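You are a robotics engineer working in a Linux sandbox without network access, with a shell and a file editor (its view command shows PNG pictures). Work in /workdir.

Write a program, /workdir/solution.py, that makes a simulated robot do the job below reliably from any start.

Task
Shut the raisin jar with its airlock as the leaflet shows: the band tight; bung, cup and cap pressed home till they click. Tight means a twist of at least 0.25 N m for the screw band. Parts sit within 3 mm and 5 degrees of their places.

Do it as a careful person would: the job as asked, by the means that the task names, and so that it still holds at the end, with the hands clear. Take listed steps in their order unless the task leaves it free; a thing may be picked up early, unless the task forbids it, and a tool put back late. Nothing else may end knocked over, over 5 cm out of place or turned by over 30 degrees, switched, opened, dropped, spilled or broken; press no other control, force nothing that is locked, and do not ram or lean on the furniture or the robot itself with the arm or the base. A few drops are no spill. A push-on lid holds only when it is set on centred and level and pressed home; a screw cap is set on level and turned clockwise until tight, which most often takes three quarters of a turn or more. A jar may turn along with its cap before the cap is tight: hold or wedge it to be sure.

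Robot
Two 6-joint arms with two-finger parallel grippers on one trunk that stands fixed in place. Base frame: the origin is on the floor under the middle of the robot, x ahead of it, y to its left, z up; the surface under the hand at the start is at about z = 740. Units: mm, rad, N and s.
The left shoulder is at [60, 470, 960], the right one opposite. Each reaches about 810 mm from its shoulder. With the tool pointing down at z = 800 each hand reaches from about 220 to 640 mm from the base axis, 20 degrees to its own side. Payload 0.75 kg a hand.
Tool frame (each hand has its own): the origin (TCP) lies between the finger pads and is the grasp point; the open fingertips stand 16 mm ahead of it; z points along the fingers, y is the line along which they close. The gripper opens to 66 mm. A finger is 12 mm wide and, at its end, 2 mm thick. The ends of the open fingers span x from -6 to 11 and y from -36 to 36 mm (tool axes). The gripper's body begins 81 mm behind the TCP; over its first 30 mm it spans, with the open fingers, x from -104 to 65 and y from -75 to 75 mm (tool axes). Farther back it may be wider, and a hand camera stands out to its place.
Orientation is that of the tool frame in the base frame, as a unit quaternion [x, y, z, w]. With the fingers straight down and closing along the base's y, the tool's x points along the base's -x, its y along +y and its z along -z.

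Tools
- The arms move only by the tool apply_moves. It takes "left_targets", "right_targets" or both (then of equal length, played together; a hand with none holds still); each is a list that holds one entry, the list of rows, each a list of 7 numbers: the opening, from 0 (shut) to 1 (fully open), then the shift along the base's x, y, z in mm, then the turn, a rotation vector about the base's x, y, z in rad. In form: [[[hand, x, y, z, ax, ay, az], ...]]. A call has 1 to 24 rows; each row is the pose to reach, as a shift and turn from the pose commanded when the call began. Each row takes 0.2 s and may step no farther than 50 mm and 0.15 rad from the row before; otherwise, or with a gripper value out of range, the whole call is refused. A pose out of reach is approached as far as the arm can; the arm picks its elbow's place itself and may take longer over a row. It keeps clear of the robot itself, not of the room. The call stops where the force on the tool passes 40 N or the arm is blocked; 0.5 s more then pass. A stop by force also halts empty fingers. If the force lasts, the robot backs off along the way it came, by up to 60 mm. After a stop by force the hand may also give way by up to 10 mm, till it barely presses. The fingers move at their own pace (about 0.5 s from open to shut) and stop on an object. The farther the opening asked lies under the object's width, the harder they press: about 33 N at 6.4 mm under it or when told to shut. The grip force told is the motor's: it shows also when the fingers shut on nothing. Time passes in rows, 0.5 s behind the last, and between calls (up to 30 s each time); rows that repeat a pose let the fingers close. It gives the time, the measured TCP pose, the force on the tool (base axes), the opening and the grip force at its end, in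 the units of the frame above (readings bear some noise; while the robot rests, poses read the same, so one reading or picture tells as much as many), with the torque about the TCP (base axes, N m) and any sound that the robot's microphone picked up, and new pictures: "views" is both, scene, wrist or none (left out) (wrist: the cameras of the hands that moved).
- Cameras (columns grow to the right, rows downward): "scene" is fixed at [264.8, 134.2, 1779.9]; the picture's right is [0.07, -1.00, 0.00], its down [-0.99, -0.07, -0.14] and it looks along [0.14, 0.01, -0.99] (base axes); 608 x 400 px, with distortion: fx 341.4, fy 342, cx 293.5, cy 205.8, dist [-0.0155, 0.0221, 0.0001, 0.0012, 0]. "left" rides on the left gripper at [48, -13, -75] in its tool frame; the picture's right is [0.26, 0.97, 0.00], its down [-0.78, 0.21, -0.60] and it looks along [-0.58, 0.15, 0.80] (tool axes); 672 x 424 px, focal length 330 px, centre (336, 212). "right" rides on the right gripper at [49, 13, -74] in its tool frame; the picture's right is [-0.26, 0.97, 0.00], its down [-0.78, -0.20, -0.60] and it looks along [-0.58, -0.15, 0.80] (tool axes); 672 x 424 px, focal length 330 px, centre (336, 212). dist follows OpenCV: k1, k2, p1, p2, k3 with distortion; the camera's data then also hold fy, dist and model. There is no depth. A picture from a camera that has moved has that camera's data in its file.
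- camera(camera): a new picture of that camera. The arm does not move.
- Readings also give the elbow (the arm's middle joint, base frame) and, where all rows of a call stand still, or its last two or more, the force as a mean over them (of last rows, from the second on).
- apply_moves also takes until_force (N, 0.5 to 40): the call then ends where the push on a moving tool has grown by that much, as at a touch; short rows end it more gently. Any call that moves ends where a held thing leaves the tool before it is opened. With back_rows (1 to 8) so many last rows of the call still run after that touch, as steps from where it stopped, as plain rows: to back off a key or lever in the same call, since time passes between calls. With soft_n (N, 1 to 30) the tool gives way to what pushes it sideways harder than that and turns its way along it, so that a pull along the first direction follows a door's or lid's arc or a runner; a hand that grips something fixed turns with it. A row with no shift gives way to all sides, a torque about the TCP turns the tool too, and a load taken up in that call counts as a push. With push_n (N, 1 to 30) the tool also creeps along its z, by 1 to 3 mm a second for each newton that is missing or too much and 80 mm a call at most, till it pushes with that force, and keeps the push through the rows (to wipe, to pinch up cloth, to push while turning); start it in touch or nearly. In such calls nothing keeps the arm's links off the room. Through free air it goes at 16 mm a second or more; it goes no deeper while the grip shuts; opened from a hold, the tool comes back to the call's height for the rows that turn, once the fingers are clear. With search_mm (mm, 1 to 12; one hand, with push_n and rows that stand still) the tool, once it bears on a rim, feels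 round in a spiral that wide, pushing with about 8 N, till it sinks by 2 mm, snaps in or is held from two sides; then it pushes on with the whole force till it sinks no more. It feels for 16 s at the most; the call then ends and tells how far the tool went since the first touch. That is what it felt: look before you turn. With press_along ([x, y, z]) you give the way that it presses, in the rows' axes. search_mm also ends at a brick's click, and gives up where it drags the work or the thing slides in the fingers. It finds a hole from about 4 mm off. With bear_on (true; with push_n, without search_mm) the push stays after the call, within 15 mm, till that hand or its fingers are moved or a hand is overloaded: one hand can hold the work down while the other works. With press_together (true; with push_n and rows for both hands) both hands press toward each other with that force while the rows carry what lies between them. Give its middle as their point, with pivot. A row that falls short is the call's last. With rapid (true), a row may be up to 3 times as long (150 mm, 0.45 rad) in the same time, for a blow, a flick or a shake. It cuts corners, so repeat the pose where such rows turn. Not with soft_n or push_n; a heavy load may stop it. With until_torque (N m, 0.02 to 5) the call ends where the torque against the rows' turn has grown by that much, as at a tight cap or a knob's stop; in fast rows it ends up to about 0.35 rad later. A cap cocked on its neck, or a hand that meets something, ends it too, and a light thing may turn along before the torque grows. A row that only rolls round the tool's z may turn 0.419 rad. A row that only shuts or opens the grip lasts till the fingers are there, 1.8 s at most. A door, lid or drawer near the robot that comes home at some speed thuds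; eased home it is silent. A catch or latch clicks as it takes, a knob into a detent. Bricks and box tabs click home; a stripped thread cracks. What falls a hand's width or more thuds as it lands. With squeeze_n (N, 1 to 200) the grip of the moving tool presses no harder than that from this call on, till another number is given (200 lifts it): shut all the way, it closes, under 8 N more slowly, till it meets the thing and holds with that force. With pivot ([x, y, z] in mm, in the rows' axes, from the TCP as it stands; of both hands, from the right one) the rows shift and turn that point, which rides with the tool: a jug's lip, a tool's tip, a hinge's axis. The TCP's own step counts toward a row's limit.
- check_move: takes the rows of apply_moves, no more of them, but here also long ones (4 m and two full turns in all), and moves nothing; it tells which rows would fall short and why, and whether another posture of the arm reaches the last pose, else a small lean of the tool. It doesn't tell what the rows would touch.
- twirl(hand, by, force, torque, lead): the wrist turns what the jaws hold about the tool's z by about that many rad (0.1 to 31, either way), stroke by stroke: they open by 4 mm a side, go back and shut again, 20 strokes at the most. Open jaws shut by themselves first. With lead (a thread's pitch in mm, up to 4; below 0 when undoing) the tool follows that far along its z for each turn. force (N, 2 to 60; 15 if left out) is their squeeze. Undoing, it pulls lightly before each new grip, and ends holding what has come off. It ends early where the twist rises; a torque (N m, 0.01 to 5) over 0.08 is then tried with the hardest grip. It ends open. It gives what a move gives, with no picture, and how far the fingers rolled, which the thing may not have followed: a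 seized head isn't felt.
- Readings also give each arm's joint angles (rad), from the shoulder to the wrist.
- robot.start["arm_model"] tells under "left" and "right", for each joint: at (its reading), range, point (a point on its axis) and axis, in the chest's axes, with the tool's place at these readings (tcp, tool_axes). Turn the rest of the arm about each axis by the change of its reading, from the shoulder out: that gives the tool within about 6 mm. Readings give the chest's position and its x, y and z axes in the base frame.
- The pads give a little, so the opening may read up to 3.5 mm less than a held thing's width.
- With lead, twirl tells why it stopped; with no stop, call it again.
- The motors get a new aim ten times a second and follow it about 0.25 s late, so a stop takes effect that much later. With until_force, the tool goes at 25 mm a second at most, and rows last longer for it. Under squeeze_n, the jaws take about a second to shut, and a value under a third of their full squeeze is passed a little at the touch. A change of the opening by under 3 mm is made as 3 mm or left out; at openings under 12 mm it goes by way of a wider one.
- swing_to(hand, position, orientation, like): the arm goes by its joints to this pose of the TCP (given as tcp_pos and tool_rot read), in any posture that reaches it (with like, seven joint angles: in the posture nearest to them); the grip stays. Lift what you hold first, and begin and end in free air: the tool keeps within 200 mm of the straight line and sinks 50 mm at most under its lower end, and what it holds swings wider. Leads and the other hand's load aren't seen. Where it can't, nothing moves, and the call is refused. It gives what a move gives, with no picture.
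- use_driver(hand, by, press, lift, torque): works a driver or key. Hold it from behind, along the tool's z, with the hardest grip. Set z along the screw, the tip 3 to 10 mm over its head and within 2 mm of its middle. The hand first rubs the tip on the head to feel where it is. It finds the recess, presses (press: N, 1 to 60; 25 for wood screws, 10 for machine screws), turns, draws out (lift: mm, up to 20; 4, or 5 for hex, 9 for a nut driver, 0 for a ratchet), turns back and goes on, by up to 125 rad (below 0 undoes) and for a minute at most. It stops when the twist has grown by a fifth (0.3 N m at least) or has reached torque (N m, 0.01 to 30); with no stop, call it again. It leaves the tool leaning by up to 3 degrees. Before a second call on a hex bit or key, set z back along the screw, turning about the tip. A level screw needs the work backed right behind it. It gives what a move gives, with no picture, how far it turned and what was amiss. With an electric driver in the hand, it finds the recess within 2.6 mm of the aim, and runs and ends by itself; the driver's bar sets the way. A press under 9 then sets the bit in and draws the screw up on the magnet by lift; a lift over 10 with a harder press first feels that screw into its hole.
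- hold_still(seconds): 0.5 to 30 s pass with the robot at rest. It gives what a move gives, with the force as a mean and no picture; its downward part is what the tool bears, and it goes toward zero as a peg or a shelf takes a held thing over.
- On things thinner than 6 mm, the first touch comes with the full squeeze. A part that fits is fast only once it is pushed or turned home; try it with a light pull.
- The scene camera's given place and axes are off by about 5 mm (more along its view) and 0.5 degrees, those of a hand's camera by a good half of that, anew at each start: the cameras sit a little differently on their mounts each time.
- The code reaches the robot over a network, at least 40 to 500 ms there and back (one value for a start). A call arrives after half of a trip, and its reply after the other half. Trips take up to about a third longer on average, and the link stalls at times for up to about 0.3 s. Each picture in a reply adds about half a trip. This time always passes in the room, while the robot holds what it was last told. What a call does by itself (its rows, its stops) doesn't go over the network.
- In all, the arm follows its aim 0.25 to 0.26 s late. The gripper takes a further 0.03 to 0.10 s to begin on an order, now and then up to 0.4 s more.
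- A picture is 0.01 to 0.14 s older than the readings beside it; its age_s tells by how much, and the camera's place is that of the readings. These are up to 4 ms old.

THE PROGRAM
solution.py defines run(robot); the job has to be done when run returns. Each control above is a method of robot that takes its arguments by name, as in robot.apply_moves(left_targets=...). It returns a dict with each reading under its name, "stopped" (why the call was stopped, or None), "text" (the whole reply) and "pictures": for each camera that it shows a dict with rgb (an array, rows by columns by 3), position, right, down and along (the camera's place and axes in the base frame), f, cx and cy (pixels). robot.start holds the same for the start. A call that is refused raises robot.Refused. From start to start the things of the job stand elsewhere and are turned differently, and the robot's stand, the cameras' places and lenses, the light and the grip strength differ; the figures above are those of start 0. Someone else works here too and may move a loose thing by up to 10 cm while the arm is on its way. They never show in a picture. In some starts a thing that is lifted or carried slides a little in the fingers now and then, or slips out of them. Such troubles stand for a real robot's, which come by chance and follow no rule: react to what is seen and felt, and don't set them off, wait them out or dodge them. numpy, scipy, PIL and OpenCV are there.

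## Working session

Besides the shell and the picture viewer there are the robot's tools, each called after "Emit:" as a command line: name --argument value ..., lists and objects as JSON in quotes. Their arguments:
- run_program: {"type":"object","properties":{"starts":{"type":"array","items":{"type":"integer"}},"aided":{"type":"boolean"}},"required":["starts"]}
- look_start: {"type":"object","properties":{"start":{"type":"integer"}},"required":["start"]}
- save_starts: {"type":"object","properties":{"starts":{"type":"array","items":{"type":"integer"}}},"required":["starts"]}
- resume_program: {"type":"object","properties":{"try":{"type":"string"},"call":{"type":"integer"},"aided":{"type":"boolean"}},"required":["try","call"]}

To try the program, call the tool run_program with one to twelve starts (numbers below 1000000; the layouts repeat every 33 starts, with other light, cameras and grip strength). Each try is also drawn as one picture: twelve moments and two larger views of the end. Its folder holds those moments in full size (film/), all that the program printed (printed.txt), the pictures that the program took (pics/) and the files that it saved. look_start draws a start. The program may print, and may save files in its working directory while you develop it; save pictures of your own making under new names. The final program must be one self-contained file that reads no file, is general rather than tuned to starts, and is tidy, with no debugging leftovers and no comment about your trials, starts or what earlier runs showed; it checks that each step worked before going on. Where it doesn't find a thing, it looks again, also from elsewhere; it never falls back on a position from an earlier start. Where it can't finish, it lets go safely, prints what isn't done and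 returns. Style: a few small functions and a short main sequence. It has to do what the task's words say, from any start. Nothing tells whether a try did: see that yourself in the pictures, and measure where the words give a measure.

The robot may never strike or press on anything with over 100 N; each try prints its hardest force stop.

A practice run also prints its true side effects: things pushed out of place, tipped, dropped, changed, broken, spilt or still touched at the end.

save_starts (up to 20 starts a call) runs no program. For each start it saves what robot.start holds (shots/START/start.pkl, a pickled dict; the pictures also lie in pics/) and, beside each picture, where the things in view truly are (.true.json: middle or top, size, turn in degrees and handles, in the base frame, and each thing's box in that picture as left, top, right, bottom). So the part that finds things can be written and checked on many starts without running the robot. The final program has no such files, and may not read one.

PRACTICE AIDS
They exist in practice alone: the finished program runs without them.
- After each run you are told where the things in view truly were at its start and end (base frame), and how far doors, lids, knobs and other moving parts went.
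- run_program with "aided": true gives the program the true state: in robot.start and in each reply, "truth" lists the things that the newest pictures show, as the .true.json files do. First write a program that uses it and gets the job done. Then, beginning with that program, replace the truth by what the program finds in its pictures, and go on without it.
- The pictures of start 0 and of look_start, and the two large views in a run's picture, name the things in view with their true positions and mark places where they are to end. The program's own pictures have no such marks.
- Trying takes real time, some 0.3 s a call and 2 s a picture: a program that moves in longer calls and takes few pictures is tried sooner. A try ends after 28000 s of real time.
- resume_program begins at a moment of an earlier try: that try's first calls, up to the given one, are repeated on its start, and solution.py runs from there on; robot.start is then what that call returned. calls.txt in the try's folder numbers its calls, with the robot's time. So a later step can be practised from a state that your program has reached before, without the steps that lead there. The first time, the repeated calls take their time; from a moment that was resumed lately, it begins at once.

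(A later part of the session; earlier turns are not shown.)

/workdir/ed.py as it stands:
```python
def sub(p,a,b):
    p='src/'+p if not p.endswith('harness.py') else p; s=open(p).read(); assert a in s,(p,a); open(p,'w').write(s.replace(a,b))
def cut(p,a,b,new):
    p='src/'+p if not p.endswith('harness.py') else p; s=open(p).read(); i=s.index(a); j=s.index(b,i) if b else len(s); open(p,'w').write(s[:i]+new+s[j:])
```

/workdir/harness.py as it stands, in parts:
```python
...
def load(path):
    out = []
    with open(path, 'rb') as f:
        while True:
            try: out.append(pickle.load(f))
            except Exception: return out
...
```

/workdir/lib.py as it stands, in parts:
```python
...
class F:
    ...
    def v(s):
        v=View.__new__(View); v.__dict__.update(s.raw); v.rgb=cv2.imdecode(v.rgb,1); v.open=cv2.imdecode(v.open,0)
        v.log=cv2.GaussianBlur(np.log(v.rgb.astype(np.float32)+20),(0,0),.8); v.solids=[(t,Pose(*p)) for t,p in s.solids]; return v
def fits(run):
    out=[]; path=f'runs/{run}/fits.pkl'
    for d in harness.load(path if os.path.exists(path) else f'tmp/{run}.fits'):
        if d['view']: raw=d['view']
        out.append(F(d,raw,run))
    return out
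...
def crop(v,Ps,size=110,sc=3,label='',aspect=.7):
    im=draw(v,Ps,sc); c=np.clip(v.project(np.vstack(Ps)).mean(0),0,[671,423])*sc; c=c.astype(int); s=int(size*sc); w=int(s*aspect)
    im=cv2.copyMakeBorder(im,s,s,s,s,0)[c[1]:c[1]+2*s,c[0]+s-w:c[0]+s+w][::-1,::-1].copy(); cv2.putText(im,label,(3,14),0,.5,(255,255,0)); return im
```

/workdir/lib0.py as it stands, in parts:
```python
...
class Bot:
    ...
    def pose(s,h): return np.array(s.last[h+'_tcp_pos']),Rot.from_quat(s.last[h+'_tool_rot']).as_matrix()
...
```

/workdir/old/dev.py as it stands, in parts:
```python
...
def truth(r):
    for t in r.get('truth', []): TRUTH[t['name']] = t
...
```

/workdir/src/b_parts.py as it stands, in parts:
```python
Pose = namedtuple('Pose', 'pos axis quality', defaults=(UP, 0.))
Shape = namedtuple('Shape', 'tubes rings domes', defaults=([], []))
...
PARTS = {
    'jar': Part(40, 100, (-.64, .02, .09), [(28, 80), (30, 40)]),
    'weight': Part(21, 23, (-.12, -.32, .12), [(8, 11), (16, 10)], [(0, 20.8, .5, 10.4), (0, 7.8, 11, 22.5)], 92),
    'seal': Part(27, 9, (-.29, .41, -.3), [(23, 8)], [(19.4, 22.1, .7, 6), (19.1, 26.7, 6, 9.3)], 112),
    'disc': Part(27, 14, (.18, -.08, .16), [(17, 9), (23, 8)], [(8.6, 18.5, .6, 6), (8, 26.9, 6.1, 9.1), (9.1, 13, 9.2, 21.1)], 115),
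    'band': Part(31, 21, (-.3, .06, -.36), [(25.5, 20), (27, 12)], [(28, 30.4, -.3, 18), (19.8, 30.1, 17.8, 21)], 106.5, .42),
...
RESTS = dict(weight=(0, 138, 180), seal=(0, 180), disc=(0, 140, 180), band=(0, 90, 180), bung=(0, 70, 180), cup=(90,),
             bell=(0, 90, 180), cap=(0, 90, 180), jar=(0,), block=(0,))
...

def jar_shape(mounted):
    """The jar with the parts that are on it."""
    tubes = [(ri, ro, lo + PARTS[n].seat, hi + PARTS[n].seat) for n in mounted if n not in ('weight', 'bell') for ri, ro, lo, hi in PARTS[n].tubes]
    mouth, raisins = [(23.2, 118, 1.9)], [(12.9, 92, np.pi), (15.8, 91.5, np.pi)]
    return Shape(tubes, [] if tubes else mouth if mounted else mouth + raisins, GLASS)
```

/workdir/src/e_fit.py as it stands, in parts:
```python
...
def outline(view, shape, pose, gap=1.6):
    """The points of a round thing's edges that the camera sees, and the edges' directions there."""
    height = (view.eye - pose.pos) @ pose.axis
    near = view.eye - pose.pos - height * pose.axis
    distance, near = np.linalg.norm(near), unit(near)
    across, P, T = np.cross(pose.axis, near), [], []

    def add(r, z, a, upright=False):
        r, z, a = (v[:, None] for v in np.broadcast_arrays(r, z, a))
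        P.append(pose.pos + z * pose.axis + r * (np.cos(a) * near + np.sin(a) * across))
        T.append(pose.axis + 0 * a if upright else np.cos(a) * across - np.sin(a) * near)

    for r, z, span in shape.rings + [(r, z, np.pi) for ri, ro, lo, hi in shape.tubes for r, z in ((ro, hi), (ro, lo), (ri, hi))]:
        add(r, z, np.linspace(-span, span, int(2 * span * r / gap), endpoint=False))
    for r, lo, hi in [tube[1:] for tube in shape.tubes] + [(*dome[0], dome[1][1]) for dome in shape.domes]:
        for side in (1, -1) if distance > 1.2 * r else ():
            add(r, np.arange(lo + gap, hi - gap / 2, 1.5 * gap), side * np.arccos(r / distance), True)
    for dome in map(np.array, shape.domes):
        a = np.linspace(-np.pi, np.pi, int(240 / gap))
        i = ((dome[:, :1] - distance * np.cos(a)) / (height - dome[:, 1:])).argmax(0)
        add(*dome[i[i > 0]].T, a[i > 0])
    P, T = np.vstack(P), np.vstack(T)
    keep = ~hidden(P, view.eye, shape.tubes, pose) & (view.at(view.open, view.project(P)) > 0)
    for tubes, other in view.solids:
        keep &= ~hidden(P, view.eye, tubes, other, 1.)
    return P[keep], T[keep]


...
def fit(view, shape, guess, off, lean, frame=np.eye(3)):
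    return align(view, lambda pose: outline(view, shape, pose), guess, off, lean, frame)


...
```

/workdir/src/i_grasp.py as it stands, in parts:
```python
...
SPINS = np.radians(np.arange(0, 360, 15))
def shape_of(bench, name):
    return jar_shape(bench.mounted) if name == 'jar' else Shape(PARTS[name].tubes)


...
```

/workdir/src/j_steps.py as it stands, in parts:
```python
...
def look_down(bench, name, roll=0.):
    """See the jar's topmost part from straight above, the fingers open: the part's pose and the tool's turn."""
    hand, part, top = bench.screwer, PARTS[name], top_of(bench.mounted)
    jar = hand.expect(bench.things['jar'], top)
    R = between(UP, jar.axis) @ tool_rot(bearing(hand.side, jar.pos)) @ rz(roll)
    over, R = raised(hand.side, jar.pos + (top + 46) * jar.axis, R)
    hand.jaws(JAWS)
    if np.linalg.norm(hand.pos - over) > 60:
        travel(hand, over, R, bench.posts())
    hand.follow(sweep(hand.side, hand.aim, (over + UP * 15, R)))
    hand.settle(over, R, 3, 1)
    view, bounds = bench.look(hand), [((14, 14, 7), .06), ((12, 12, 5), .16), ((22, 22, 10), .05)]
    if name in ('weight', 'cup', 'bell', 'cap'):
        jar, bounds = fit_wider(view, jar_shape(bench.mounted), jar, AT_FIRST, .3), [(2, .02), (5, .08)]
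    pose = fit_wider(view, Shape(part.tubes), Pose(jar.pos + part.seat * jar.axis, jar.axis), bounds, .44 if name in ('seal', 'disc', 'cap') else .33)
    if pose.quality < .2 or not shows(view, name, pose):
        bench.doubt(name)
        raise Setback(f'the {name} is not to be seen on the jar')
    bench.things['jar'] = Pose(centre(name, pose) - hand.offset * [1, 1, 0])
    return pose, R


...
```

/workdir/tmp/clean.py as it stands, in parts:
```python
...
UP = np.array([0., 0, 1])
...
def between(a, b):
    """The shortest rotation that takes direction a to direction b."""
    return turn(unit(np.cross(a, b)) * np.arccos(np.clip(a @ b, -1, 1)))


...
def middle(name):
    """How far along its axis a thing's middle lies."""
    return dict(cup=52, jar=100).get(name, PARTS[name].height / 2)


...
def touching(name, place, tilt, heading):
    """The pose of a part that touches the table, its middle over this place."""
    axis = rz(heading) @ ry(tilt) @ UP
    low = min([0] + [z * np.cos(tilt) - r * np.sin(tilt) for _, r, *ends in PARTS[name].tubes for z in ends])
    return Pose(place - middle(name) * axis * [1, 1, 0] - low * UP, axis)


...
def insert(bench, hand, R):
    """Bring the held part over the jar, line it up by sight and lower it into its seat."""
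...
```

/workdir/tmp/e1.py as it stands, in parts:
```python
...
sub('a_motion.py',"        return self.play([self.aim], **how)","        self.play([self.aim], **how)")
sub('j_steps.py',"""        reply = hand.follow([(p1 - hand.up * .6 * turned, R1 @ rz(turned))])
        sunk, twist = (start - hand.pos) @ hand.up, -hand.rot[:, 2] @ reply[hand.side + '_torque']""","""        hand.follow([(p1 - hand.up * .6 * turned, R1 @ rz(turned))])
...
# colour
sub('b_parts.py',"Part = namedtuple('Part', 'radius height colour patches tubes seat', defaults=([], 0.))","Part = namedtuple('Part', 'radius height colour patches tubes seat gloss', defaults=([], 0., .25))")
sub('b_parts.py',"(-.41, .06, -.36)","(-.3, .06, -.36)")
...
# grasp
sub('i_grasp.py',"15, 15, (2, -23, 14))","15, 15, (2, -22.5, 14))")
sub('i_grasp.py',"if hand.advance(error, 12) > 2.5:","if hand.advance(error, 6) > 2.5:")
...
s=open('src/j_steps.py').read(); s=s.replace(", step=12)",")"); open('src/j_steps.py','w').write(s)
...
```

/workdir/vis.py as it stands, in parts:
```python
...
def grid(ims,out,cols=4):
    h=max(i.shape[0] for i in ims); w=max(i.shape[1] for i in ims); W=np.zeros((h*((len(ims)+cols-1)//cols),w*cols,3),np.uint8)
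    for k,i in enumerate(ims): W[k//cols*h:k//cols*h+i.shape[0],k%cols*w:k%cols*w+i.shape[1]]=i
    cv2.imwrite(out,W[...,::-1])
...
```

Emit:
run_program --starts '[20,10,13,17,9,21]' --aided true

```text
start 20: the program ran to its end; ended at 518 s after 221 calls; force stops 1, the hardest at 43 N; side effects: none; picture: runs/031_start20/film.png
truly, at the start (base frame, mm): raisin jar middle [372.0, 38.0, 799.0], turned -40.0 degrees; stoneware weight middle [345.0, 147.0, 752.0], turned 76.0 degrees; jar seal middle [362.0, -104.0, 745.0], turned 19.0 degrees; lid disc middle [524.0, 90.0, 750.0], turned -152.0 degrees; airlock bell middle [371.0, -189.0, 755.0], turned 156.0 degrees; screw band middle [461.0, -174.0, 750.0], turned -84.0 degrees; bored bung middle [461.0, 212.0, 749.0], turned 3.0 degrees; airlock cup middle [488.0, -73.0, 756.0], turned -1.0 degrees; vent cap middle [304.0, -179.0, 746.0], turned 16.0 degrees; dried starter pack middle [335.0, 275.0, 748.0], turned -4.0 degrees; salt pack middle [445.0, 275.0, 748.0], turned 5.0 degrees; airlock block middle [540.0, -170.0, 750.0], turned -90.0 degrees; malt tin middle [545.0, 280.0, 748.0], turned -90.0 degrees; brown mailer right inner wall middle [401.0, 379.0, 741.0], turned to -0.0 degrees (shut 90.0, open 0.0); brown mailer right wall top middle [401.0, 412.0, 741.0], turned to -0.0 degrees (shut 90.0, open 0.0)
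truly, at the end (base frame, mm): raisin jar middle [330.0, 89.0, 799.0], turned -91.0 degrees; stoneware weight middle [443.0, 159.0, 753.0], turned 116.0 degrees; jar seal middle [448.0, -169.0, 745.0], turned -172.0 degrees; lid disc middle [525.0, 88.0, 750.0], turned -143.0 degrees; airlock bell middle [455.0, 247.0, 763.0], turned -18.0 degrees; screw band middle [405.0, -214.0, 750.0], turned -87.0 degrees; bored bung middle [461.0, 224.0, 751.0], turned 3.0 degrees; airlock cup middle [488.0, -73.0, 756.0], turned -1.0 degrees; vent cap middle [412.0, 83.0, 746.0], turned -136.0 degrees; brown mailer front wall middle [319.0, 570.0, 741.0], turned to 0.0 degrees (shut 90.0, open 0.0); brown mailer middle [401.0, 570.0, 741.0], turned -90.0 degrees; brown mailer right front ear middle [320.0, 458.0, 741.0], turned to -0.0 degrees (shut 90.0, open 0.0); brown mailer right outer wall middle [401.0, 446.0, 741.0], turned to -0.0 degrees (shut 90.0, open 0.0); brown mailer left outer wall middle [401.0, 694.0, 741.0], turned to -0.0 degrees (shut 90.0, open 0.0); mill deck middle [490.0, -592.0, 758.0], turned -90.0 degrees; brown mailer right wall top middle [401.0, 412.0, 741.0], turned to -0.0 degrees (shut 90.0, open 0.0)
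truly, parts that move: brown mailer right inner wall turns from 90 (shut) to 0 (open) degrees: -0 at the start, -0 to -0 on the way, -0 at the end; brown mailer right wall top turns from 90 (shut) to 0 (open) degrees: -0 at the start, -0 to -0 on the way, -0 at the end; brown mailer front wall turns from 90 (shut) to 0 (open) degrees: 0 at the start, 0 to 0 on the way, 0 at the end; brown mailer right front ear turns from 90 (shut) to 0 (open) degrees: -0 at the start, -0 to -0 on the way, -0 at the end; brown mailer right outer wall turns from 90 (shut) to 0 (open) degrees: -0 at the start, -0 to -0 on the way, -0 at the end; brown mailer left outer wall turns from 90 (shut) to 0 (open) degrees: -0 at the start, -0 to -0 on the way, -0 at the end; brown mailer back wall turns from 90 (shut) to 0 (open) degrees: -0 at the start, -0 to -0 on the way, -0 at the end; brown mailer left front ear turns from 90 (shut) to 0 (open) degrees: -0 at the start, -0 to -0 on the way, -0 at the end

start 10: the program ran to its end; ended at 439 s after 212 calls; force stops 0; side effects: none; picture: runs/031_start10/film.png
truly, at the start (base frame, mm): raisin jar middle [395.0, -172.0, 799.0], turned 60.0 degrees; stoneware weight middle [288.0, -137.0, 752.0], turned -28.0 degrees; jar seal middle [479.0, -4.0, 745.0], turned 12.0 degrees; lid disc middle [297.0, 12.0, 750.0], turned 105.0 degrees; airlock bell middle [529.0, 111.0, 755.0], turned 22.0 degrees; screw band middle [344.0, -292.0, 750.0], turned -49.0 degrees; bored bung middle [423.0, -75.0, 749.0], turned 83.0 degrees; airlock cup middle [461.0, -295.0, 756.0], turned -77.0 degrees; vent cap middle [623.0, -83.0, 746.0], turned 78.0 degrees; dried starter pack middle [335.0, 175.0, 748.0], turned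 -4.0 degrees; salt pack middle [445.0, 175.0, 748.0], turned 5.0 degrees; airlock block middle [540.0, -270.0, 750.0], turned -90.0 degrees; brown mailer right inner wall middle [401.0, 279.0, 741.0], turned to -0.0 degrees (shut 90.0, open 0.0); brown mailer right wall top middle [401.0, 312.0, 741.0], turned to -0.0 degrees (shut 90.0, open 0.0); malt tin middle [545.0, 180.0, 748.0], turned -90.0 degrees; brown mailer right outer wall middle [401.0, 346.0, 741.0], turned to -0.0 degrees (shut 90.0, open 0.0)
truly, at the end (base frame, mm): raisin jar middle [395.0, -172.0, 799.0], turned 60.0 degrees; stoneware weight middle [288.0, -137.0, 752.0], turned -28.0 degrees; jar seal middle [642.0, 83.0, 745.0], turned -160.0 degrees; lid disc middle [356.0, 146.0, 753.0], turned 147.0 degrees; airlock bell middle [596.0, -128.0, 750.0], turned 74.0 degrees; screw band middle [353.0, -288.0, 750.0], turned -48.0 degrees; bored bung middle [423.0, -75.0, 749.0], turned 83.0 degrees; airlock cup middle [461.0, -295.0, 756.0], turned -77.0 degrees; vent cap middle [354.0, -100.0, 746.0], turned 24.0 degrees; brown mailer left front ear middle [320.0, 582.0, 741.0], turned to -0.0 degrees (shut 90.0, open 0.0); brown mailer front wall middle [319.0, 470.0, 741.0], turned to 0.0 degrees (shut 90.0, open 0.0); brown mailer left outer wall middle [401.0, 594.0, 741.0], turned to -0.0 degrees (shut 90.0, open 0.0); brown mailer left wall top middle [401.0, 628.0, 741.0], turned to -0.0 degrees (shut 90.0, open 0.0); brown mailer middle [401.0, 470.0, 741.0], turned -90.0 degrees; brown mailer left inner wall middle [401.0, 661.0, 741.0], turned to -0.0 degrees (shut 90.0, open 0.0); brown mailer left back ear middle [482.0, 582.0, 741.0], turned to 0.0 degrees (shut 90.0, open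 0.0)
truly, parts that move: brown mailer right inner wall turns from 90 (shut) to 0 (open) degrees: -0 at the start, -0 to -0 on the way, -0 at the end; brown mailer right wall top turns from 90 (shut) to 0 (open) degrees: -0 at the start, -0 to -0 on the way, -0 at the end; brown mailer right outer wall turns from 90 (shut) to 0 (open) degrees: -0 at the start, -0 to -0 on the way, -0 at the end; brown mailer left front ear turns from 90 (shut) to 0 (open) degrees: -0 at the start, -0 to -0 on the way, -0 at the end; brown mailer front wall turns from 90 (shut) to 0 (open) degrees: 0 at the start, 0 to 0 on the way, 0 at the end; brown mailer left outer wall turns from 90 (shut) to 0 (open) degrees: -0 at the start, -0 to -0 on the way, -0 at the end; brown mailer left wall top turns from 90 (shut) to 0 (open) degrees: -0 at the start, -0 to -0 on the way, -0 at the end; brown mailer left inner wall turns from 90 (shut) to 0 (open) degrees: -0 at the start, -0 to -0 on the way, -0 at the end

start 13: the program ran to its end; ended at 578 s after 273 calls; force stops 0; side effects: none; picture: runs/031_start13/film.png
truly, at the start (base frame, mm): raisin jar middle [395.0, 4.0, 799.0], turned -149.0 degrees; stoneware weight middle [290.0, 19.0, 752.0], turned 7.0 degrees; jar seal middle [296.0, 132.0, 745.0], turned -46.0 degrees; lid disc middle [515.0, 130.0, 750.0], turned 47.0 degrees; airlock bell middle [358.0, 247.0, 755.0], turned -129.0 degrees; screw band middle [406.0, -141.0, 750.0], turned -160.0 degrees; bored bung middle [314.0, 204.0, 749.0], turned -167.0 degrees; airlock cup middle [570.0, -3.0, 756.0], turned 65.0 degrees; vent cap middle [213.0, 34.0, 746.0], turned 145.0 degrees; salt pack middle [395.0, 325.0, 748.0], turned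 5.0 degrees; dried starter pack middle [285.0, 325.0, 748.0], turned -4.0 degrees; airlock block middle [490.0, -120.0, 750.0], turned -90.0 degrees; malt tin middle [495.0, 330.0, 748.0], turned -90.0 degrees; brown mailer right inner wall middle [351.0, 429.0, 741.0], turned to -0.0 degrees (shut 90.0, open 0.0); brown mailer right wall top middle [351.0, 462.0, 741.0], turned to -0.0 degrees (shut 90.0, open 0.0); brown mailer right outer wall middle [351.0, 496.0, 741.0], turned to -0.0 degrees (shut 90.0, open 0.0)
truly, at the end (base frame, mm): raisin jar middle [343.0, 2.0, 780.0], turned -125.0 degrees; stoneware weight middle [528.0, 229.0, 752.0], turned -65.0 degrees; jar seal middle [356.0, 72.0, 745.0], turned -130.0 degrees; lid disc middle [582.0, 68.0, 750.0], turned -157.0 degrees; airlock bell middle [364.0, 246.0, 755.0], turned -130.0 degrees; screw band middle [408.0, -137.0, 750.0], turned -160.0 degrees; bored bung middle [607.0, 198.0, 749.0], turned 65.0 degrees; airlock cup middle [570.0, -3.0, 756.0], turned 65.0 degrees; vent cap middle [397.0, 172.0, 746.0], turned -3.0 degrees; brown mailer right front ear middle [270.0, 508.0, 741.0], turned to -0.0 degrees (shut 90.0, open 0.0); brown mailer front wall middle [269.0, 620.0, 741.0], turned to 0.0 degrees (shut 90.0, open 0.0); brown mailer middle [351.0, 620.0, 741.0], turned -90.0 degrees; brown mailer right outer wall middle [351.0, 496.0, 741.0], turned to -0.0 degrees (shut 90.0, open 0.0); mill deck middle [440.0, -543.0, 758.0], turned -90.0 degrees; brown mailer right wall top middle [351.0, 462.0, 741.0], turned to -0.0 degrees (shut 90.0, open 0.0); brown mailer right inner wall middle [351.0, 429.0, 741.0], turned to -0.0 degrees (shut 90.0, open 0.0)
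truly, parts that move: brown mailer right inner wall turns from 90 (shut) to 0 (open) degrees: -0 at the start, -0 to -0 on the way, -0 at the end; brown mailer right wall top turns from 90 (shut) to 0 (open) degrees: -0 at the start, -0 to -0 on the way, -0 at the end; brown mailer right outer wall turns from 90 (shut) to 0 (open) degrees: -0 at the start, -0 to -0 on the way, -0 at the end; brown mailer right front ear turns from 90 (shut) to 0 (open) degrees: -0 at the start, -0 to -0 on the way, -0 at the end; brown mailer front wall turns from 90 (shut) to 0 (open) degrees: 0 at the start, 0 to 0 on the way, 0 at the end; brown mailer right back ear turns from 90 (shut) to 0 (open) degrees: 0 at the start, 0 to 0 on the way, 0 at the end; brown mailer back wall turns from 90 (shut) to 0 (open) degrees: -0 at the start, -0 to -0 on the way, -0 at the end; brown mailer left front ear turns from 90 (shut) to 0 (open) degrees: -0 at the start, -0 to -0 on the way, -0 at the end

start 17: the program ran to its end; ended at 565 s after 268 calls; force stops 0; side effects: none; picture: runs/031_start17/film.png
truly, at the start (base frame, mm): raisin jar middle [510.0, 123.0, 799.0], turned -22.0 degrees; stoneware weight middle [522.0, -131.0, 752.0], turned -39.0 degrees; jar seal middle [344.0, -152.0, 745.0], turned 86.0 degrees; lid disc middle [450.0, -32.0, 750.0], turned 133.0 degrees; airlock bell middle [457.0, -147.0, 755.0], turned -6.0 degrees; screw band middle [363.0, -72.0, 750.0], turned 91.0 degrees; bored bung middle [356.0, 14.0, 749.0], turned 21.0 degrees; airlock cup middle [338.0, -212.0, 756.0], turned -14.0 degrees; vent cap middle [368.0, 116.0, 746.0], turned 116.0 degrees; salt pack middle [395.0, 225.0, 748.0], turned 5.0 degrees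; dried starter pack middle [285.0, 225.0, 748.0], turned -4.0 degrees; malt tin middle [495.0, 230.0, 748.0], turned -90.0 degrees; brown mailer right inner wall middle [351.0, 329.0, 741.0], turned to -0.0 degrees (shut 90.0, open 0.0); brown mailer right wall top middle [351.0, 362.0, 741.0], turned to -0.0 degrees (shut 90.0, open 0.0); brown mailer right outer wall middle [351.0, 396.0, 741.0], turned to -0.0 degrees (shut 90.0, open 0.0); brown mailer right back ear middle [432.0, 408.0, 741.0], turned to 0.0 degrees (shut 90.0, open 0.0)
truly, at the end (base frame, mm): raisin jar middle [510.0, 123.0, 799.0], turned -22.0 degrees; stoneware weight middle [352.0, 77.0, 752.0], turned 62.0 degrees; jar seal middle [210.0, -234.0, 745.0], turned 28.0 degrees; lid disc middle [597.0, -78.0, 750.0], turned 162.0 degrees; airlock bell middle [574.0, 69.0, 750.0], turned -20.0 degrees; screw band middle [454.0, -64.0, 750.0], turned -8.0 degrees; bored bung middle [458.0, 131.0, 752.0], turned 153.0 degrees; airlock cup middle [338.0, -212.0, 756.0], turned -14.0 degrees; vent cap middle [460.0, 171.0, 746.0], turned -78.0 degrees; mill deck middle [440.0, -643.0, 758.0], turned -90.0 degrees; notched side panel middle [564.0, -652.0, 783.0], turned -90.0 degrees; plain back panel middle [600.0, -652.0, 783.0], turned -90.0 degrees; panel rack middle [600.0, -652.0, 750.0], turned -90.0 degrees; notched side panel middle [636.0, -652.0, 783.0], turned -90.0 degrees; dried starter pack middle [285.0, 225.0, 748.0], turned -4.0 degrees; salt pack middle [395.0, 225.0, 748.0], turned 5.0 degrees
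truly, parts that move: brown mailer right inner wall turns from 90 (shut) to 0 (open) degrees: -0 at the start, -0 to -0 on the way, -0 at the end; brown mailer right wall top turns from 90 (shut) to 0 (open) degrees: -0 at the start, -0 to -0 on the way, -0 at the end; brown mailer right outer wall turns from 90 (shut) to 0 (open) degrees: -0 at the start, -0 to -0 on the way, -0 at the end; brown mailer right back ear turns from 90 (shut) to 0 (open) degrees: 0 at the start, 0 to 0 on the way, 0 at the end; brown mailer front wall turns from 90 (shut) to 0 (open) degrees: 0 at the start, 0 to 0 on the way, 0 at the end; brown mailer left outer wall turns from 90 (shut) to 0 (open) degrees: -0 at the start, -0 to -0 on the way, -0 at the end; brown mailer back wall turns from 90 (shut) to 0 (open) degrees: -0 at the start, -0 to -0 on the way, -0 at the end; brown mailer left back ear turns from 90 (shut) to 0 (open) degrees: 0 at the start, 0 to 0 on the way, 0 at the end

start 9: the program ran to its end; ended at 505 s after 240 calls; force stops 0; side effects: none; picture: runs/031_start9/film.png
truly, at the start (base frame, mm): raisin jar middle [436.0, -159.0, 799.0], turned 73.0 degrees; stoneware weight middle [495.0, -33.0, 752.0], turned -13.0 degrees; jar seal middle [300.0, 8.0, 745.0], turned -87.0 degrees; lid disc middle [548.0, -103.0, 750.0], turned 2.0 degrees; airlock bell middle [375.0, -334.0, 755.0], turned 55.0 degrees; screw band middle [337.0, -167.0, 750.0], turned -175.0 degrees; bored bung middle [555.0, -242.0, 749.0], turned 54.0 degrees; airlock cup middle [487.0, 58.0, 756.0], turned -18.0 degrees; vent cap middle [237.0, -89.0, 746.0], turned 64.0 degrees; dried starter pack middle [285.0, 175.0, 748.0], turned -4.0 degrees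; salt pack middle [395.0, 175.0, 748.0], turned 5.0 degrees; airlock block middle [490.0, -270.0, 750.0], turned -90.0 degrees; malt tin middle [495.0, 180.0, 748.0], turned -90.0 degrees; brown mailer right inner wall middle [351.0, 279.0, 741.0], turned to -0.0 degrees (shut 90.0, open 0.0); brown mailer right wall top middle [351.0, 312.0, 741.0], turned to -0.0 degrees (shut 90.0, open 0.0); mill deck middle [440.0, -693.0, 758.0], turned -90.0 degrees
truly, at the end (base frame, mm): raisin jar middle [436.0, -159.0, 799.0], turned 73.0 degrees; stoneware weight middle [354.0, 95.0, 753.0], turned 96.0 degrees; jar seal middle [339.0, -62.0, 755.0], turned 144.0 degrees; lid disc middle [548.0, -103.0, 750.0], turned 2.0 degrees; airlock bell middle [375.0, -54.0, 755.0], turned 30.0 degrees; screw band middle [419.0, -71.0, 761.0], turned -5.0 degrees; bored bung middle [433.0, -45.0, 749.0], turned -127.0 degrees; airlock cup middle [487.0, 58.0, 756.0], turned -18.0 degrees; vent cap middle [343.0, -57.0, 746.0], turned -2.0 degrees; brown mailer left front ear middle [270.0, 582.0, 741.0], turned to -0.0 degrees (shut 90.0, open 0.0); brown mailer left outer wall middle [351.0, 594.0, 741.0], turned to -0.0 degrees (shut 90.0, open 0.0); brown mailer left wall top middle [351.0, 628.0, 741.0], turned to -0.0 degrees (shut 90.0, open 0.0); brown mailer front wall middle [269.0, 470.0, 741.0], turned to 0.0 degrees (shut 90.0, open 0.0); brown mailer middle [351.0, 470.0, 741.0], turned -90.0 degrees; brown mailer left inner wall middle [351.0, 661.0, 741.0], turned to -0.0 degrees (shut 90.0, open 0.0); brown mailer left back ear middle [432.0, 582.0, 741.0], turned to 0.0 degrees (shut 90.0, open 0.0)
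truly, parts that move: brown mailer right inner wall turns from 90 (shut) to 0 (open) degrees: -0 at the start, -0 to -0 on the way, -0 at the end; brown mailer right wall top turns from 90 (shut) to 0 (open) degrees: -0 at the start, -0 to -0 on the way, -0 at the end; brown mailer left front ear turns from 90 (shut) to 0 (open) degrees: -0 at the start, -0 to -0 on the way, -0 at the end; brown mailer left outer wall turns from 90 (shut) to 0 (open) degrees: -0 at the start, -0 to -0 on the way, -0 at the end; brown mailer left wall top turns from 90 (shut) to 0 (open) degrees: -0 at the start, -0 to -0 on the way, -0 at the end; brown mailer front wall turns from 90 (shut) to 0 (open) degrees: 0 at the start, 0 to 0 on the way, 0 at the end; brown mailer left inner wall turns from 90 (shut) to 0 (open) degrees: -0 at the start, -0 to -0 on the way, -0 at the end; brown mailer left back ear turns from 90 (shut) to 0 (open) degrees: 0 at the start, 0 to 0 on the way, 0 at the end

start 21: the program ran to its end; ended at 538 s after 263 calls; force stops 0; side effects: none; picture: runs/031_start21/film.png
truly, at the start (base frame, mm): raisin jar middle [494.0, -156.0, 799.0], turned -48.0 degrees; stoneware weight middle [396.0, -215.0, 752.0], turned -106.0 degrees; jar seal middle [249.0, -111.0, 745.0], turned 75.0 degrees; lid disc middle [530.0, 79.0, 750.0], turned -115.0 degrees; airlock bell middle [445.0, -42.0, 755.0], turned 88.0 degrees; screw band middle [334.0, -74.0, 750.0], turned -95.0 degrees; bored bung middle [324.0, -4.0, 749.0], turned -89.0 degrees; airlock cup middle [327.0, -260.0, 756.0], turned -109.0 degrees; vent cap middle [254.0, -205.0, 746.0], turned -64.0 degrees; salt pack middle [395.0, 175.0, 748.0], turned 5.0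 degrees; dried starter pack middle [285.0, 175.0, 748.0], turned -4.0 degrees; malt tin middle [495.0, 180.0, 748.0], turned -90.0 degrees; brown mailer right inner wall middle [351.0, 279.0, 741.0], turned to -0.0 degrees (shut 90.0, open 0.0); leaflet middle [688.0, -120.0, 873.0], turned -92.0 degrees; brown mailer right wall top middle [351.0, 312.0, 741.0], turned to -0.0 degrees (shut 90.0, open 0.0); airlock block middle [490.0, -270.0, 750.0], turned -90.0 degrees
truly, at the end (base frame, mm): raisin jar middle [494.0, -156.0, 799.0], turned -48.0 degrees; stoneware weight middle [426.0, -189.0, 752.0], turned -54.0 degrees; jar seal middle [342.0, -91.0, 745.0], turned -21.0 degrees; lid disc middle [382.0, 93.0, 750.0], turned -119.0 degrees; airlock bell middle [287.0, -186.0, 750.0], turned -13.0 degrees; screw band middle [331.0, -9.0, 750.0], turned -165.0 degrees; bored bung middle [336.0, -9.0, 751.0], turned -87.0 degrees; airlock cup middle [327.0, -261.0, 756.0], turned -15.0 degrees; vent cap middle [402.0, -122.0, 746.0], turned -78.0 degrees; brown mailer left front ear middle [270.0, 582.0, 741.0], turned to -0.0 degrees (shut 90.0, open 0.0); brown mailer left outer wall middle [351.0, 594.0, 741.0], turned to -0.0 degrees (shut 90.0, open 0.0); brown mailer left wall top middle [351.0, 628.0, 741.0], turned to -0.0 degrees (shut 90.0, open 0.0); brown mailer front wall middle [269.0, 470.0, 741.0], turned to 0.0 degrees (shut 90.0, open 0.0); brown mailer middle [351.0, 470.0, 741.0], turned -90.0 degrees; brown mailer left inner wall middle [351.0, 661.0, 741.0], turned to -0.0 degrees (shut 90.0, open 0.0); brown mailer left back ear middle [432.0, 582.0, 741.0], turned to 0.0 degrees (shut 90.0, open 0.0)
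truly, parts that move: brown mailer right inner wall turns from 90 (shut) to 0 (open) degrees: -0 at the start, -0 to -0 on the way, -0 at the end; brown mailer right wall top turns from 90 (shut) to 0 (open) degrees: -0 at the start, -0 to -0 on the way, -0 at the end; brown mailer left front ear turns from 90 (shut) to 0 (open) degrees: -0 at the start, -0 to -0 on the way, -0 at the end; brown mailer left outer wall turns from 90 (shut) to 0 (open) degrees: -0 at the start, -0 to -0 on the way, -0 at the end; brown mailer left wall top turns from 90 (shut) to 0 (open) degrees: -0 at the start, -0 to -0 on the way, -0 at the end; brown mailer front wall turns from 90 (shut) to 0 (open) degrees: 0 at the start, 0 to 0 on the way, 0 at the end; brown mailer left inner wall turns from 90 (shut) to 0 (open) degrees: -0 at the start, -0 to -0 on the way, -0 at the end; brown mailer left back ear turns from 90 (shut) to 0 (open) degrees: 0 at the start, 0 to 0 on the way, 0 at the end
```

```bash
cd /workdir && for s in 20 10 13 17 9 21; do echo "== $s"; grep -E "DROPPED|SETBACK|Trace|Error" runs/031_start$s/out.txt | sed 's/DROPPED //; s/ yaw[-0-9]*//' | cut -c1-130; done
```

```text
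== 20
[35] bell tilted <bell 455,247 z747-779 tilt62> moved 134.0 score 0.22 off 16.0
[78] cap tilted <cap 412,83 z740-752 tilt180> moved 39.0 score 0.29 off 7.0
[91] SETBACK the bung is not where it seemed to be
[123] weight tilted <weight 443,159 z726-781 tilt138> moved 16.0 score 0.76 off 7.0
[154] SETBACK stopped in row 22 (left hand): the force on the tool passed its limit at 43 N (the readings are from after the stop)
[177] SETBACK the band is not where it seemed to be
[207] seal tilted <seal 448,-169 z740-750 tilt180> moved 132.0 score 0.57 off 7.0
== 10
[31] bell tilted <bell 596,-128 z737-762 tilt89> moved 276.0 score 0.68 off 6.0
[75] cap tilted <cap 354,-100 z740-752 tilt180> moved 159.0 score 0.58 off 4.0
[97] SETBACK the bung is not where it seemed to be
[109] SETBACK the weight is no longer there
[140] disc tilted <disc 356,146 z735-770 tilt169> moved 121.0 score 0.52 off 4.0
[174] SETBACK the arm fell short
[204] seal tilted <seal 642,83 z740-750 tilt180> moved 139.0 score 0.46 off 9.0
== 13
[66] cap tilted <cap 397,172 z740-752 tilt180> moved 26.0 score 0.62 off 9.0
[106] bung tilted <bung 607,198 z740-759 tilt0> moved 104.0 score 0.63 off 10.0
[148] weight tilted <weight 528,229 z740-763 tilt0> moved 19.0 score 1.00 off 8.0
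[189] disc tilted <disc 582,68 z740-761 tilt0> moved 86.0 score 0.93 off 8.0
[257] seal tilted <seal 356,72 z740-750 tilt180> moved 50.0 score 0.40 off 8.0
== 17
[32] bell tilted <bell 574,69 z736-764 tilt89> moved 251.0 score 0.66 off 5.0
[54] SETBACK stopped in row 14 (left hand): the held thing left the tool
[91] bung tilted <bung 458,131 z738-765 tilt23> moved 108.0 score 0.43 off 4.0
[127] weight tilted <weight 352,77 z740-763 tilt0> moved 11.0 score 0.87 off 2.0
[172] disc tilted <disc 597,-78 z740-761 tilt180> moved 97.0 score 0.53 off 2.0
[205] band tilted <band 454,-64 z740-761 tilt180> moved 60.0 score 0.37 off 4.0
[250] seal tilted <seal 210,-234 z740-750 tilt0> moved 220.0 score 0.19 off 3.0
== 9
[24] bell natural <bell 375,-56 z740-770 tilt0> moved 6.0 score 0.58 off 14.0
[66] cap natural <cap 343,-60 z740-752 tilt180> moved 24.0 score 0.32 off 12.0
[108] bung natural <bung 406,-81 z740-759 tilt0> moved 1.0 score 0.69 off 15.0
[149] weight natural <weight 354,95 z725-781 tilt138> moved 12.0 score 0.68 off 19.0
[186] band natural <band 419,-71 z737-785 tilt158> moved 59.0 score 0.47 off 15.0
[223] seal natural <seal 339,-62 z742-768 tilt162> moved 34.0 score 0.24 off 17.0
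== 21
[27] bell natural <bell 287,-186 z736-764 tilt89> moved 133.0 score 0.46 off 13.0
[62] cap natural <cap 402,-122 z740-752 tilt0> moved 4.0 score 0.95 off 9.0
[102] bung natural <bung 325,-2 z740-759 tilt0> moved 6.0 score 0.83 off 11.0
[140] weight natural <weight 426,-189 z740-763 tilt0> moved 10.0 score 0.80 off 8.0
[173] disc natural <disc 382,93 z740-761 tilt0> moved 33.0 score 0.89 off 9.0
[211] band natural <band 331,-9 z740-761 tilt180> moved 58.0 score 0.37 off 9.0
[248] seal natural <seal 342,-91 z740-750 tilt0> moved 5.0 score 0.77 off 9.0
```

```bash
cd /workdir && cat > tmp/odd.py <<'E'
import sys,re,glob; sys.path.insert(0,'.')
from lib import *
def cases():
    out=[]
    for d in sorted(glob.glob('runs/031*')):
        run=d[5:]; L={int(m[1]):m for m in re.finditer(r'\[(\d+)\] LOOKED (\w+) (\w+) \[(.*?)\] \[(.*?)\]',open(d+'/out.txt').read())}
        for f in fits(run):
            if f.call in L and f.who=='run': f.up=np.array(eval('['+L[f.call][5]+']')); out.append(f)
    return out
if __name__=='__main__':
    C=cases(); ims=[]; seen={}
    for f in C:
        key=(f.name,round(f.truth['tilt']/10))
        if f.truth['tilt']>5 and seen.get(key,0)<(2 if f.truth['tilt']==180 or f.name=='bell' else 1):
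            seen[key]=seen.get(key,0)+1
            im=crop(f.v(),[f.pose.pos[None]+[0,0,8]],95,2,f"{f.run[-7:]} {f.call} {f.name} {f.truth['tilt']}",1); ims.append((key,cv2.resize(im,(290,290),interpolation=cv2.INTER_AREA)))
    grid([i for k,i in sorted(ims,key=lambda x:x[0])],'tmp/s.png',6); print(len(C),len(ims))
E
python tmp/odd.py
```

```text
57 16
```

View /workdir/tmp/s.png

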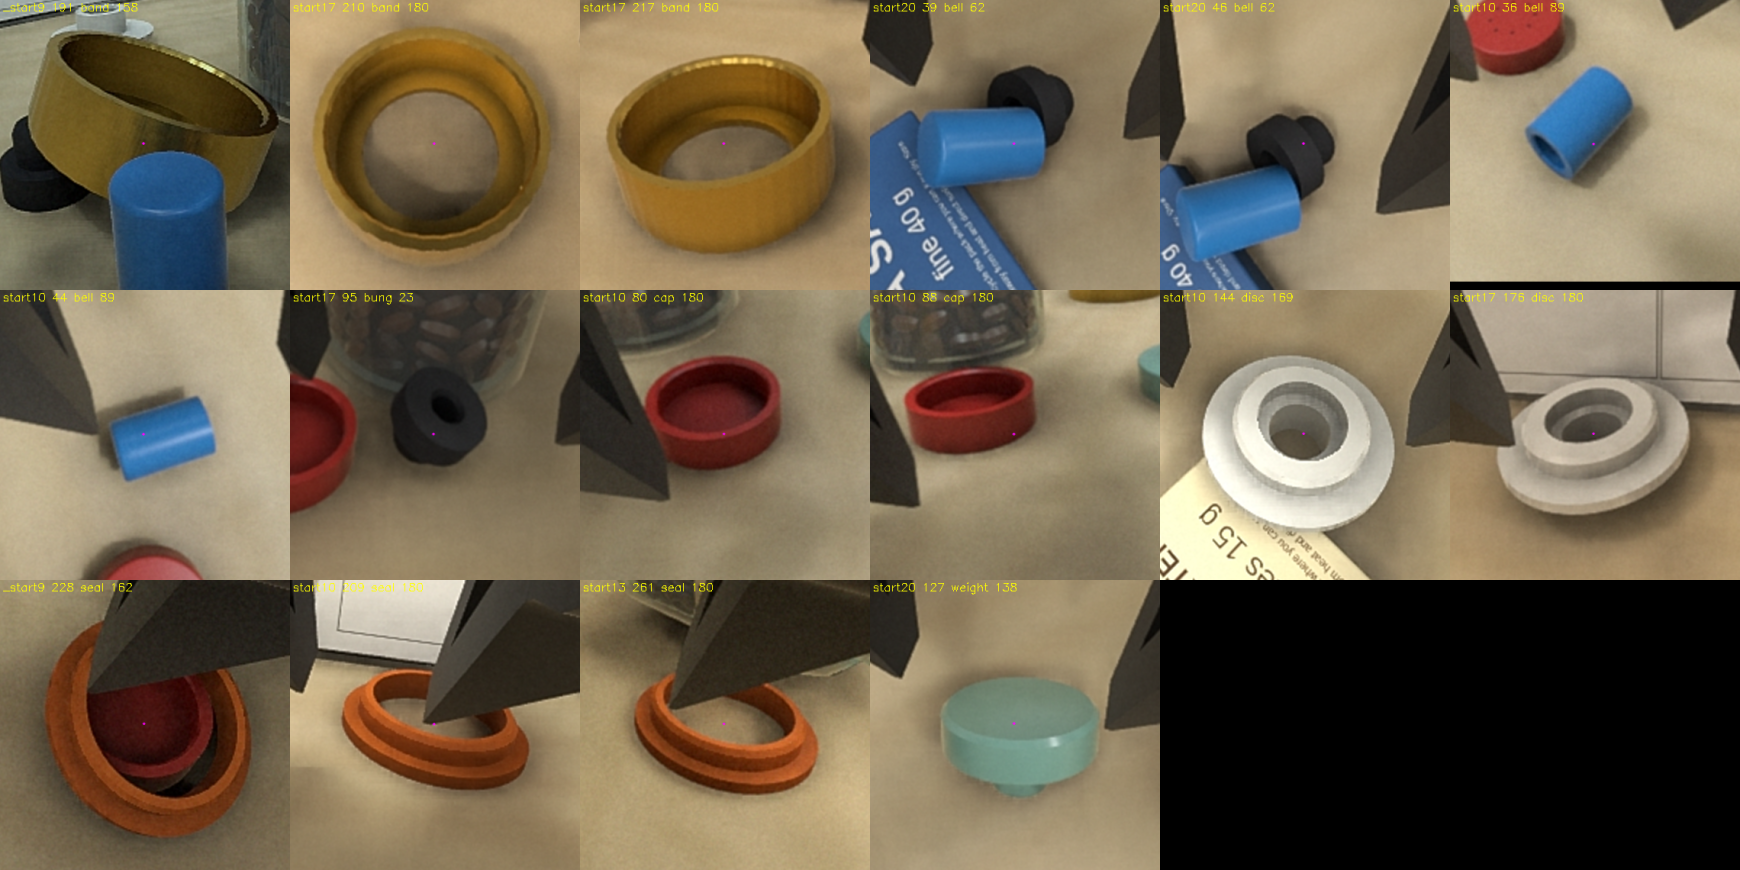

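```bash
cd /workdir && rm src/zz.py && python - <<'E'
from ed import *
sub('e_fit.py',"for r, z in ((ro, hi), (ro, lo), (ri, hi))]:","for r, z in ((ro, hi), (ro, lo), (ri, hi if height > lo else lo))]:")
sub('b_parts.py',"def jar_shape(",'''def part_shape(name):
    """A part's tubes, and the rim of the hollow under the cap or the bell."""
    return Shape(PARTS[name].tubes, dict(cap=[(16.3, .3, np.pi)], bell=[(6.5, .4, np.pi)]).get(name, []))


def jar_shape(''')
sub('i_grasp.py',"else Shape(PARTS[name].tubes)","else part_shape(name)")
sub('j_steps.py',"Shape(PARTS[name].tubes)","part_shape(name)")
sub('j_steps.py',"Shape(part.tubes)","part_shape(name)")
E
./build.sh dev; cat > tmp/odd2.py <<'E'
import sys,time; sys.path.insert(0,'.'); sys.path.insert(0,'tmp')
from odd import *
from multiprocessing import Pool
C=cases()
def one(i):
    f=C[i]; v=f.v(); name=f.name; shape=part_shape(name); place=f.guess.pos+5*(f.guess.axis-UP); res=[]; t0=time.time()
    for tilt in RESTS[name]:
        for h in (SPINS if tilt%180 else [0]):
            g=touching(name,place,np.radians(tilt),h); axis=between(UP,f.up)@g.axis; g=Pose(g.pos+middle(name)*(g.axis-axis),axis)
            p=fit(v,shape,g,(13,13,6),[.055 if PARTS[name].radius>19 else .03]*2+[.06])
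            res.append((tilt,h,p.quality,len(outline(v,shape,p)[0]),np.degrees(np.arccos(np.clip(p.axis@f.up,-1,1))),p))
    return res,time.time()-t0
with Pool(2) as P: R=P.map(one,range(len(C)))
pickle.dump([(f.run,f.call,f.name,f.truth,[(*x[:5],tuple(x[5])) for x in r[0]],r[1]) for f,r in zip(C,R)],open('tmp/odd.pkl','wb'))
E
cat > tmp/odd3.py <<'E'
import pickle,numpy as np
for run,call,name,t,res,dt in sorted(pickle.load(open('tmp/odd.pkl','rb')),key=lambda x:(x[2],x[3]['tilt'])):
    best={}
    for r in res:
        if r[0] not in best or r[2]*r[3]>best[r[0]][2]*best[r[0]][3]: best[r[0]]=r
    s=''
    for lam in (0,.15,.25):
        w=max(res,key=lambda r:(r[2]-lam)*r[3]); s+='.' if abs(w[0]-t['tilt'])<25 else 'X'
    extra=''
    if 30<t['tilt']<150:
        k=min(best,key=lambda k:abs(k-t['tilt'])); b=best[k]; o=[r for r in res if r[0]==k and np.cos(r[1]-b[1])<-.3]; o=max(o,key=lambda r:r[2]*r[3]); extra=f"head {np.degrees(b[1]):.0f} yaw {t['yaw']} | flipped {o[2]:.2f}x{o[3]}"
    print(run[-2:],call,name,t['tilt'],s,' '.join(f"{k}:{r[2]:.2f}x{r[3]}" for k,r in best.items()),extra,f'{dt:.0f}s')
E
OMP_NUM_THREADS=1 python tmp/odd2.py && python tmp/odd3.py
```

```text
Still running in the background as job /tmp/bash_jobs.1000/7ebf53dd589d (pid 10157).
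```

```bash
cd /workdir && awk '/\[75\] DROPPED/{f=1} f' runs/031_start10/out.txt | grep -E "PICK|fit|SETBACK|LOOKED|ADV" | head -16 | cut -c1-190;  grep -B6 -E "SETBACK the (band|arm)" runs/031_start{20,10}/out.txt | grep -E "PICK|fit|SETB|aim" | cut -c17-200
```

```text
[80]   fit cap r13 [ 366.  -109.1  733.9] d [ 20.5 -15.    3. ] ax [0.1 2.1] q0.23 <cap 354,-100 z740-752 yaw24 tilt180>
[80] LOOKED cap right [-4.5  8.2 -9.1] [-0.005, 0.048, 0.999]
[88]   fit cap r13 [ 356.9 -105.7  739.6] d [ 11.4 -11.7   8.7] ax [-0.2  3. ] q0.10 <cap 354,-100 z740-752 yaw24 tilt180>
[88] LOOKED cap right [-4.5  8.2 -9.1] [-0.006, 0.048, 0.999]
[92] PICK bung 16 right q [1.06, 1.22, 0.84, -0.67, 1.36, 2.09] tilt 39 yz 0 skew 0
[97]   fit bung r13 [430.3 -74.6 738.7] d [15.8 -4.3  7.7] ax [0.2 2.7] q0.14 <bung 423,-75 z740-759 yaw83 tilt0>
[97]   fit bung r22 [434.3 -77.6 743.9] d [19.8 -7.3 13. ] ax [-0.   2.9] q0.17 <bung 423,-75 z740-759 yaw83 tilt0>
[97] SETBACK the bung is not where it seemed to be
[101] PICK weight 16 right q [1.17, 1.03, 1.23, -0.4, 1.46, 2.65] tilt 39 yz 0 skew 0
[106]   fit weight r13 [ 290.  -140.3  735.3] d [10.5 -9.9  4.4] ax [-0.2  2.9] q0.11 <weight 288,-137 z740-763 yaw-28 tilt0>
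[106]   fit weight r22 [ 305.1 -153.8  745.4] d [ 25.5 -23.4  14.5] ax [-0.3  2.2] q0.30 <weight 288,-137 z740-763 yaw-28 tilt0>
[109]   fit weight r4 [ 302.2 -153.   743.2] d [-2.9  0.8 -2.2] ax [-0.4  2.3] q0.14 <weight 288,-137 z740-763 yaw-28 tilt0>
[109] SETBACK the weight is no longer there
[113] PICK disc 15 right q [0.88, 1.18, 0.92, 0.71, 1.26, -2.04] tilt 39 yz 0 skew 0
[118]   fit disc r13 [293.4  -2.1 725.4] d [-13.   -5.5 -15.7] ax [-0.4  5.6] q0.54 <disc 297,12 z740-761 yaw105 tilt0>
[120]   fit disc r4 [293.1   1.4 727.7] d [-0.3  3.5  2.3] ax [-0.7  5.7] q0.58 <disc 297,12 z740-761 yaw105 tilt0>
/out.txt-[172] PICK band 10 right q [0.87, 0.88, 1.59, -1.12, 0.69, 2.04] tilt 39 yz 0 skew 0
/out.txt-[177]   fit band r13 [ 480.2 -180.4  751.7] d [17.4  0.   6.3] ax [ 2.7 -1.3] q0.10 <band 405,-214 z740-761 yaw-87 tilt0>
/out.txt-[177]   fit band r22 [ 497.7 -182.1  756.7] d [35.  -1.7 11.3] ax [ 3.7 -0.7] q0.13 <band 405,-214 z740-761 yaw-87 tilt0>
/out.txt:[177] SETBACK the band is not where it seemed to be
/out.txt-[162]   fit band r4 [ 354.3 -280.2  741.8] d [ 1.1  1.8 -1.1] ax [-1.2  1.3] q0.60 <band 344,-292 z740-761 yaw-49 tilt0>
/out.txt-[165]   fit band r4 [ 354.9 -280.   741.3] d [ 0.6  0.1 -0.4] ax [-1.1  1.2] q0.71 <band 344,-292 z740-761 yaw-49 tilt0>
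/out.txt-[174]   follow/shift t359.4 [ 356.1 -277.   782.8] aim [ 356.1 -277.   782.8] F [-10.0, -5.9, 25.0] T [0.52, 0.61, 0.32] w65.8 q5 3.03  the arm fell short 
/out.txt:[174] SETBACK the arm fell short
```

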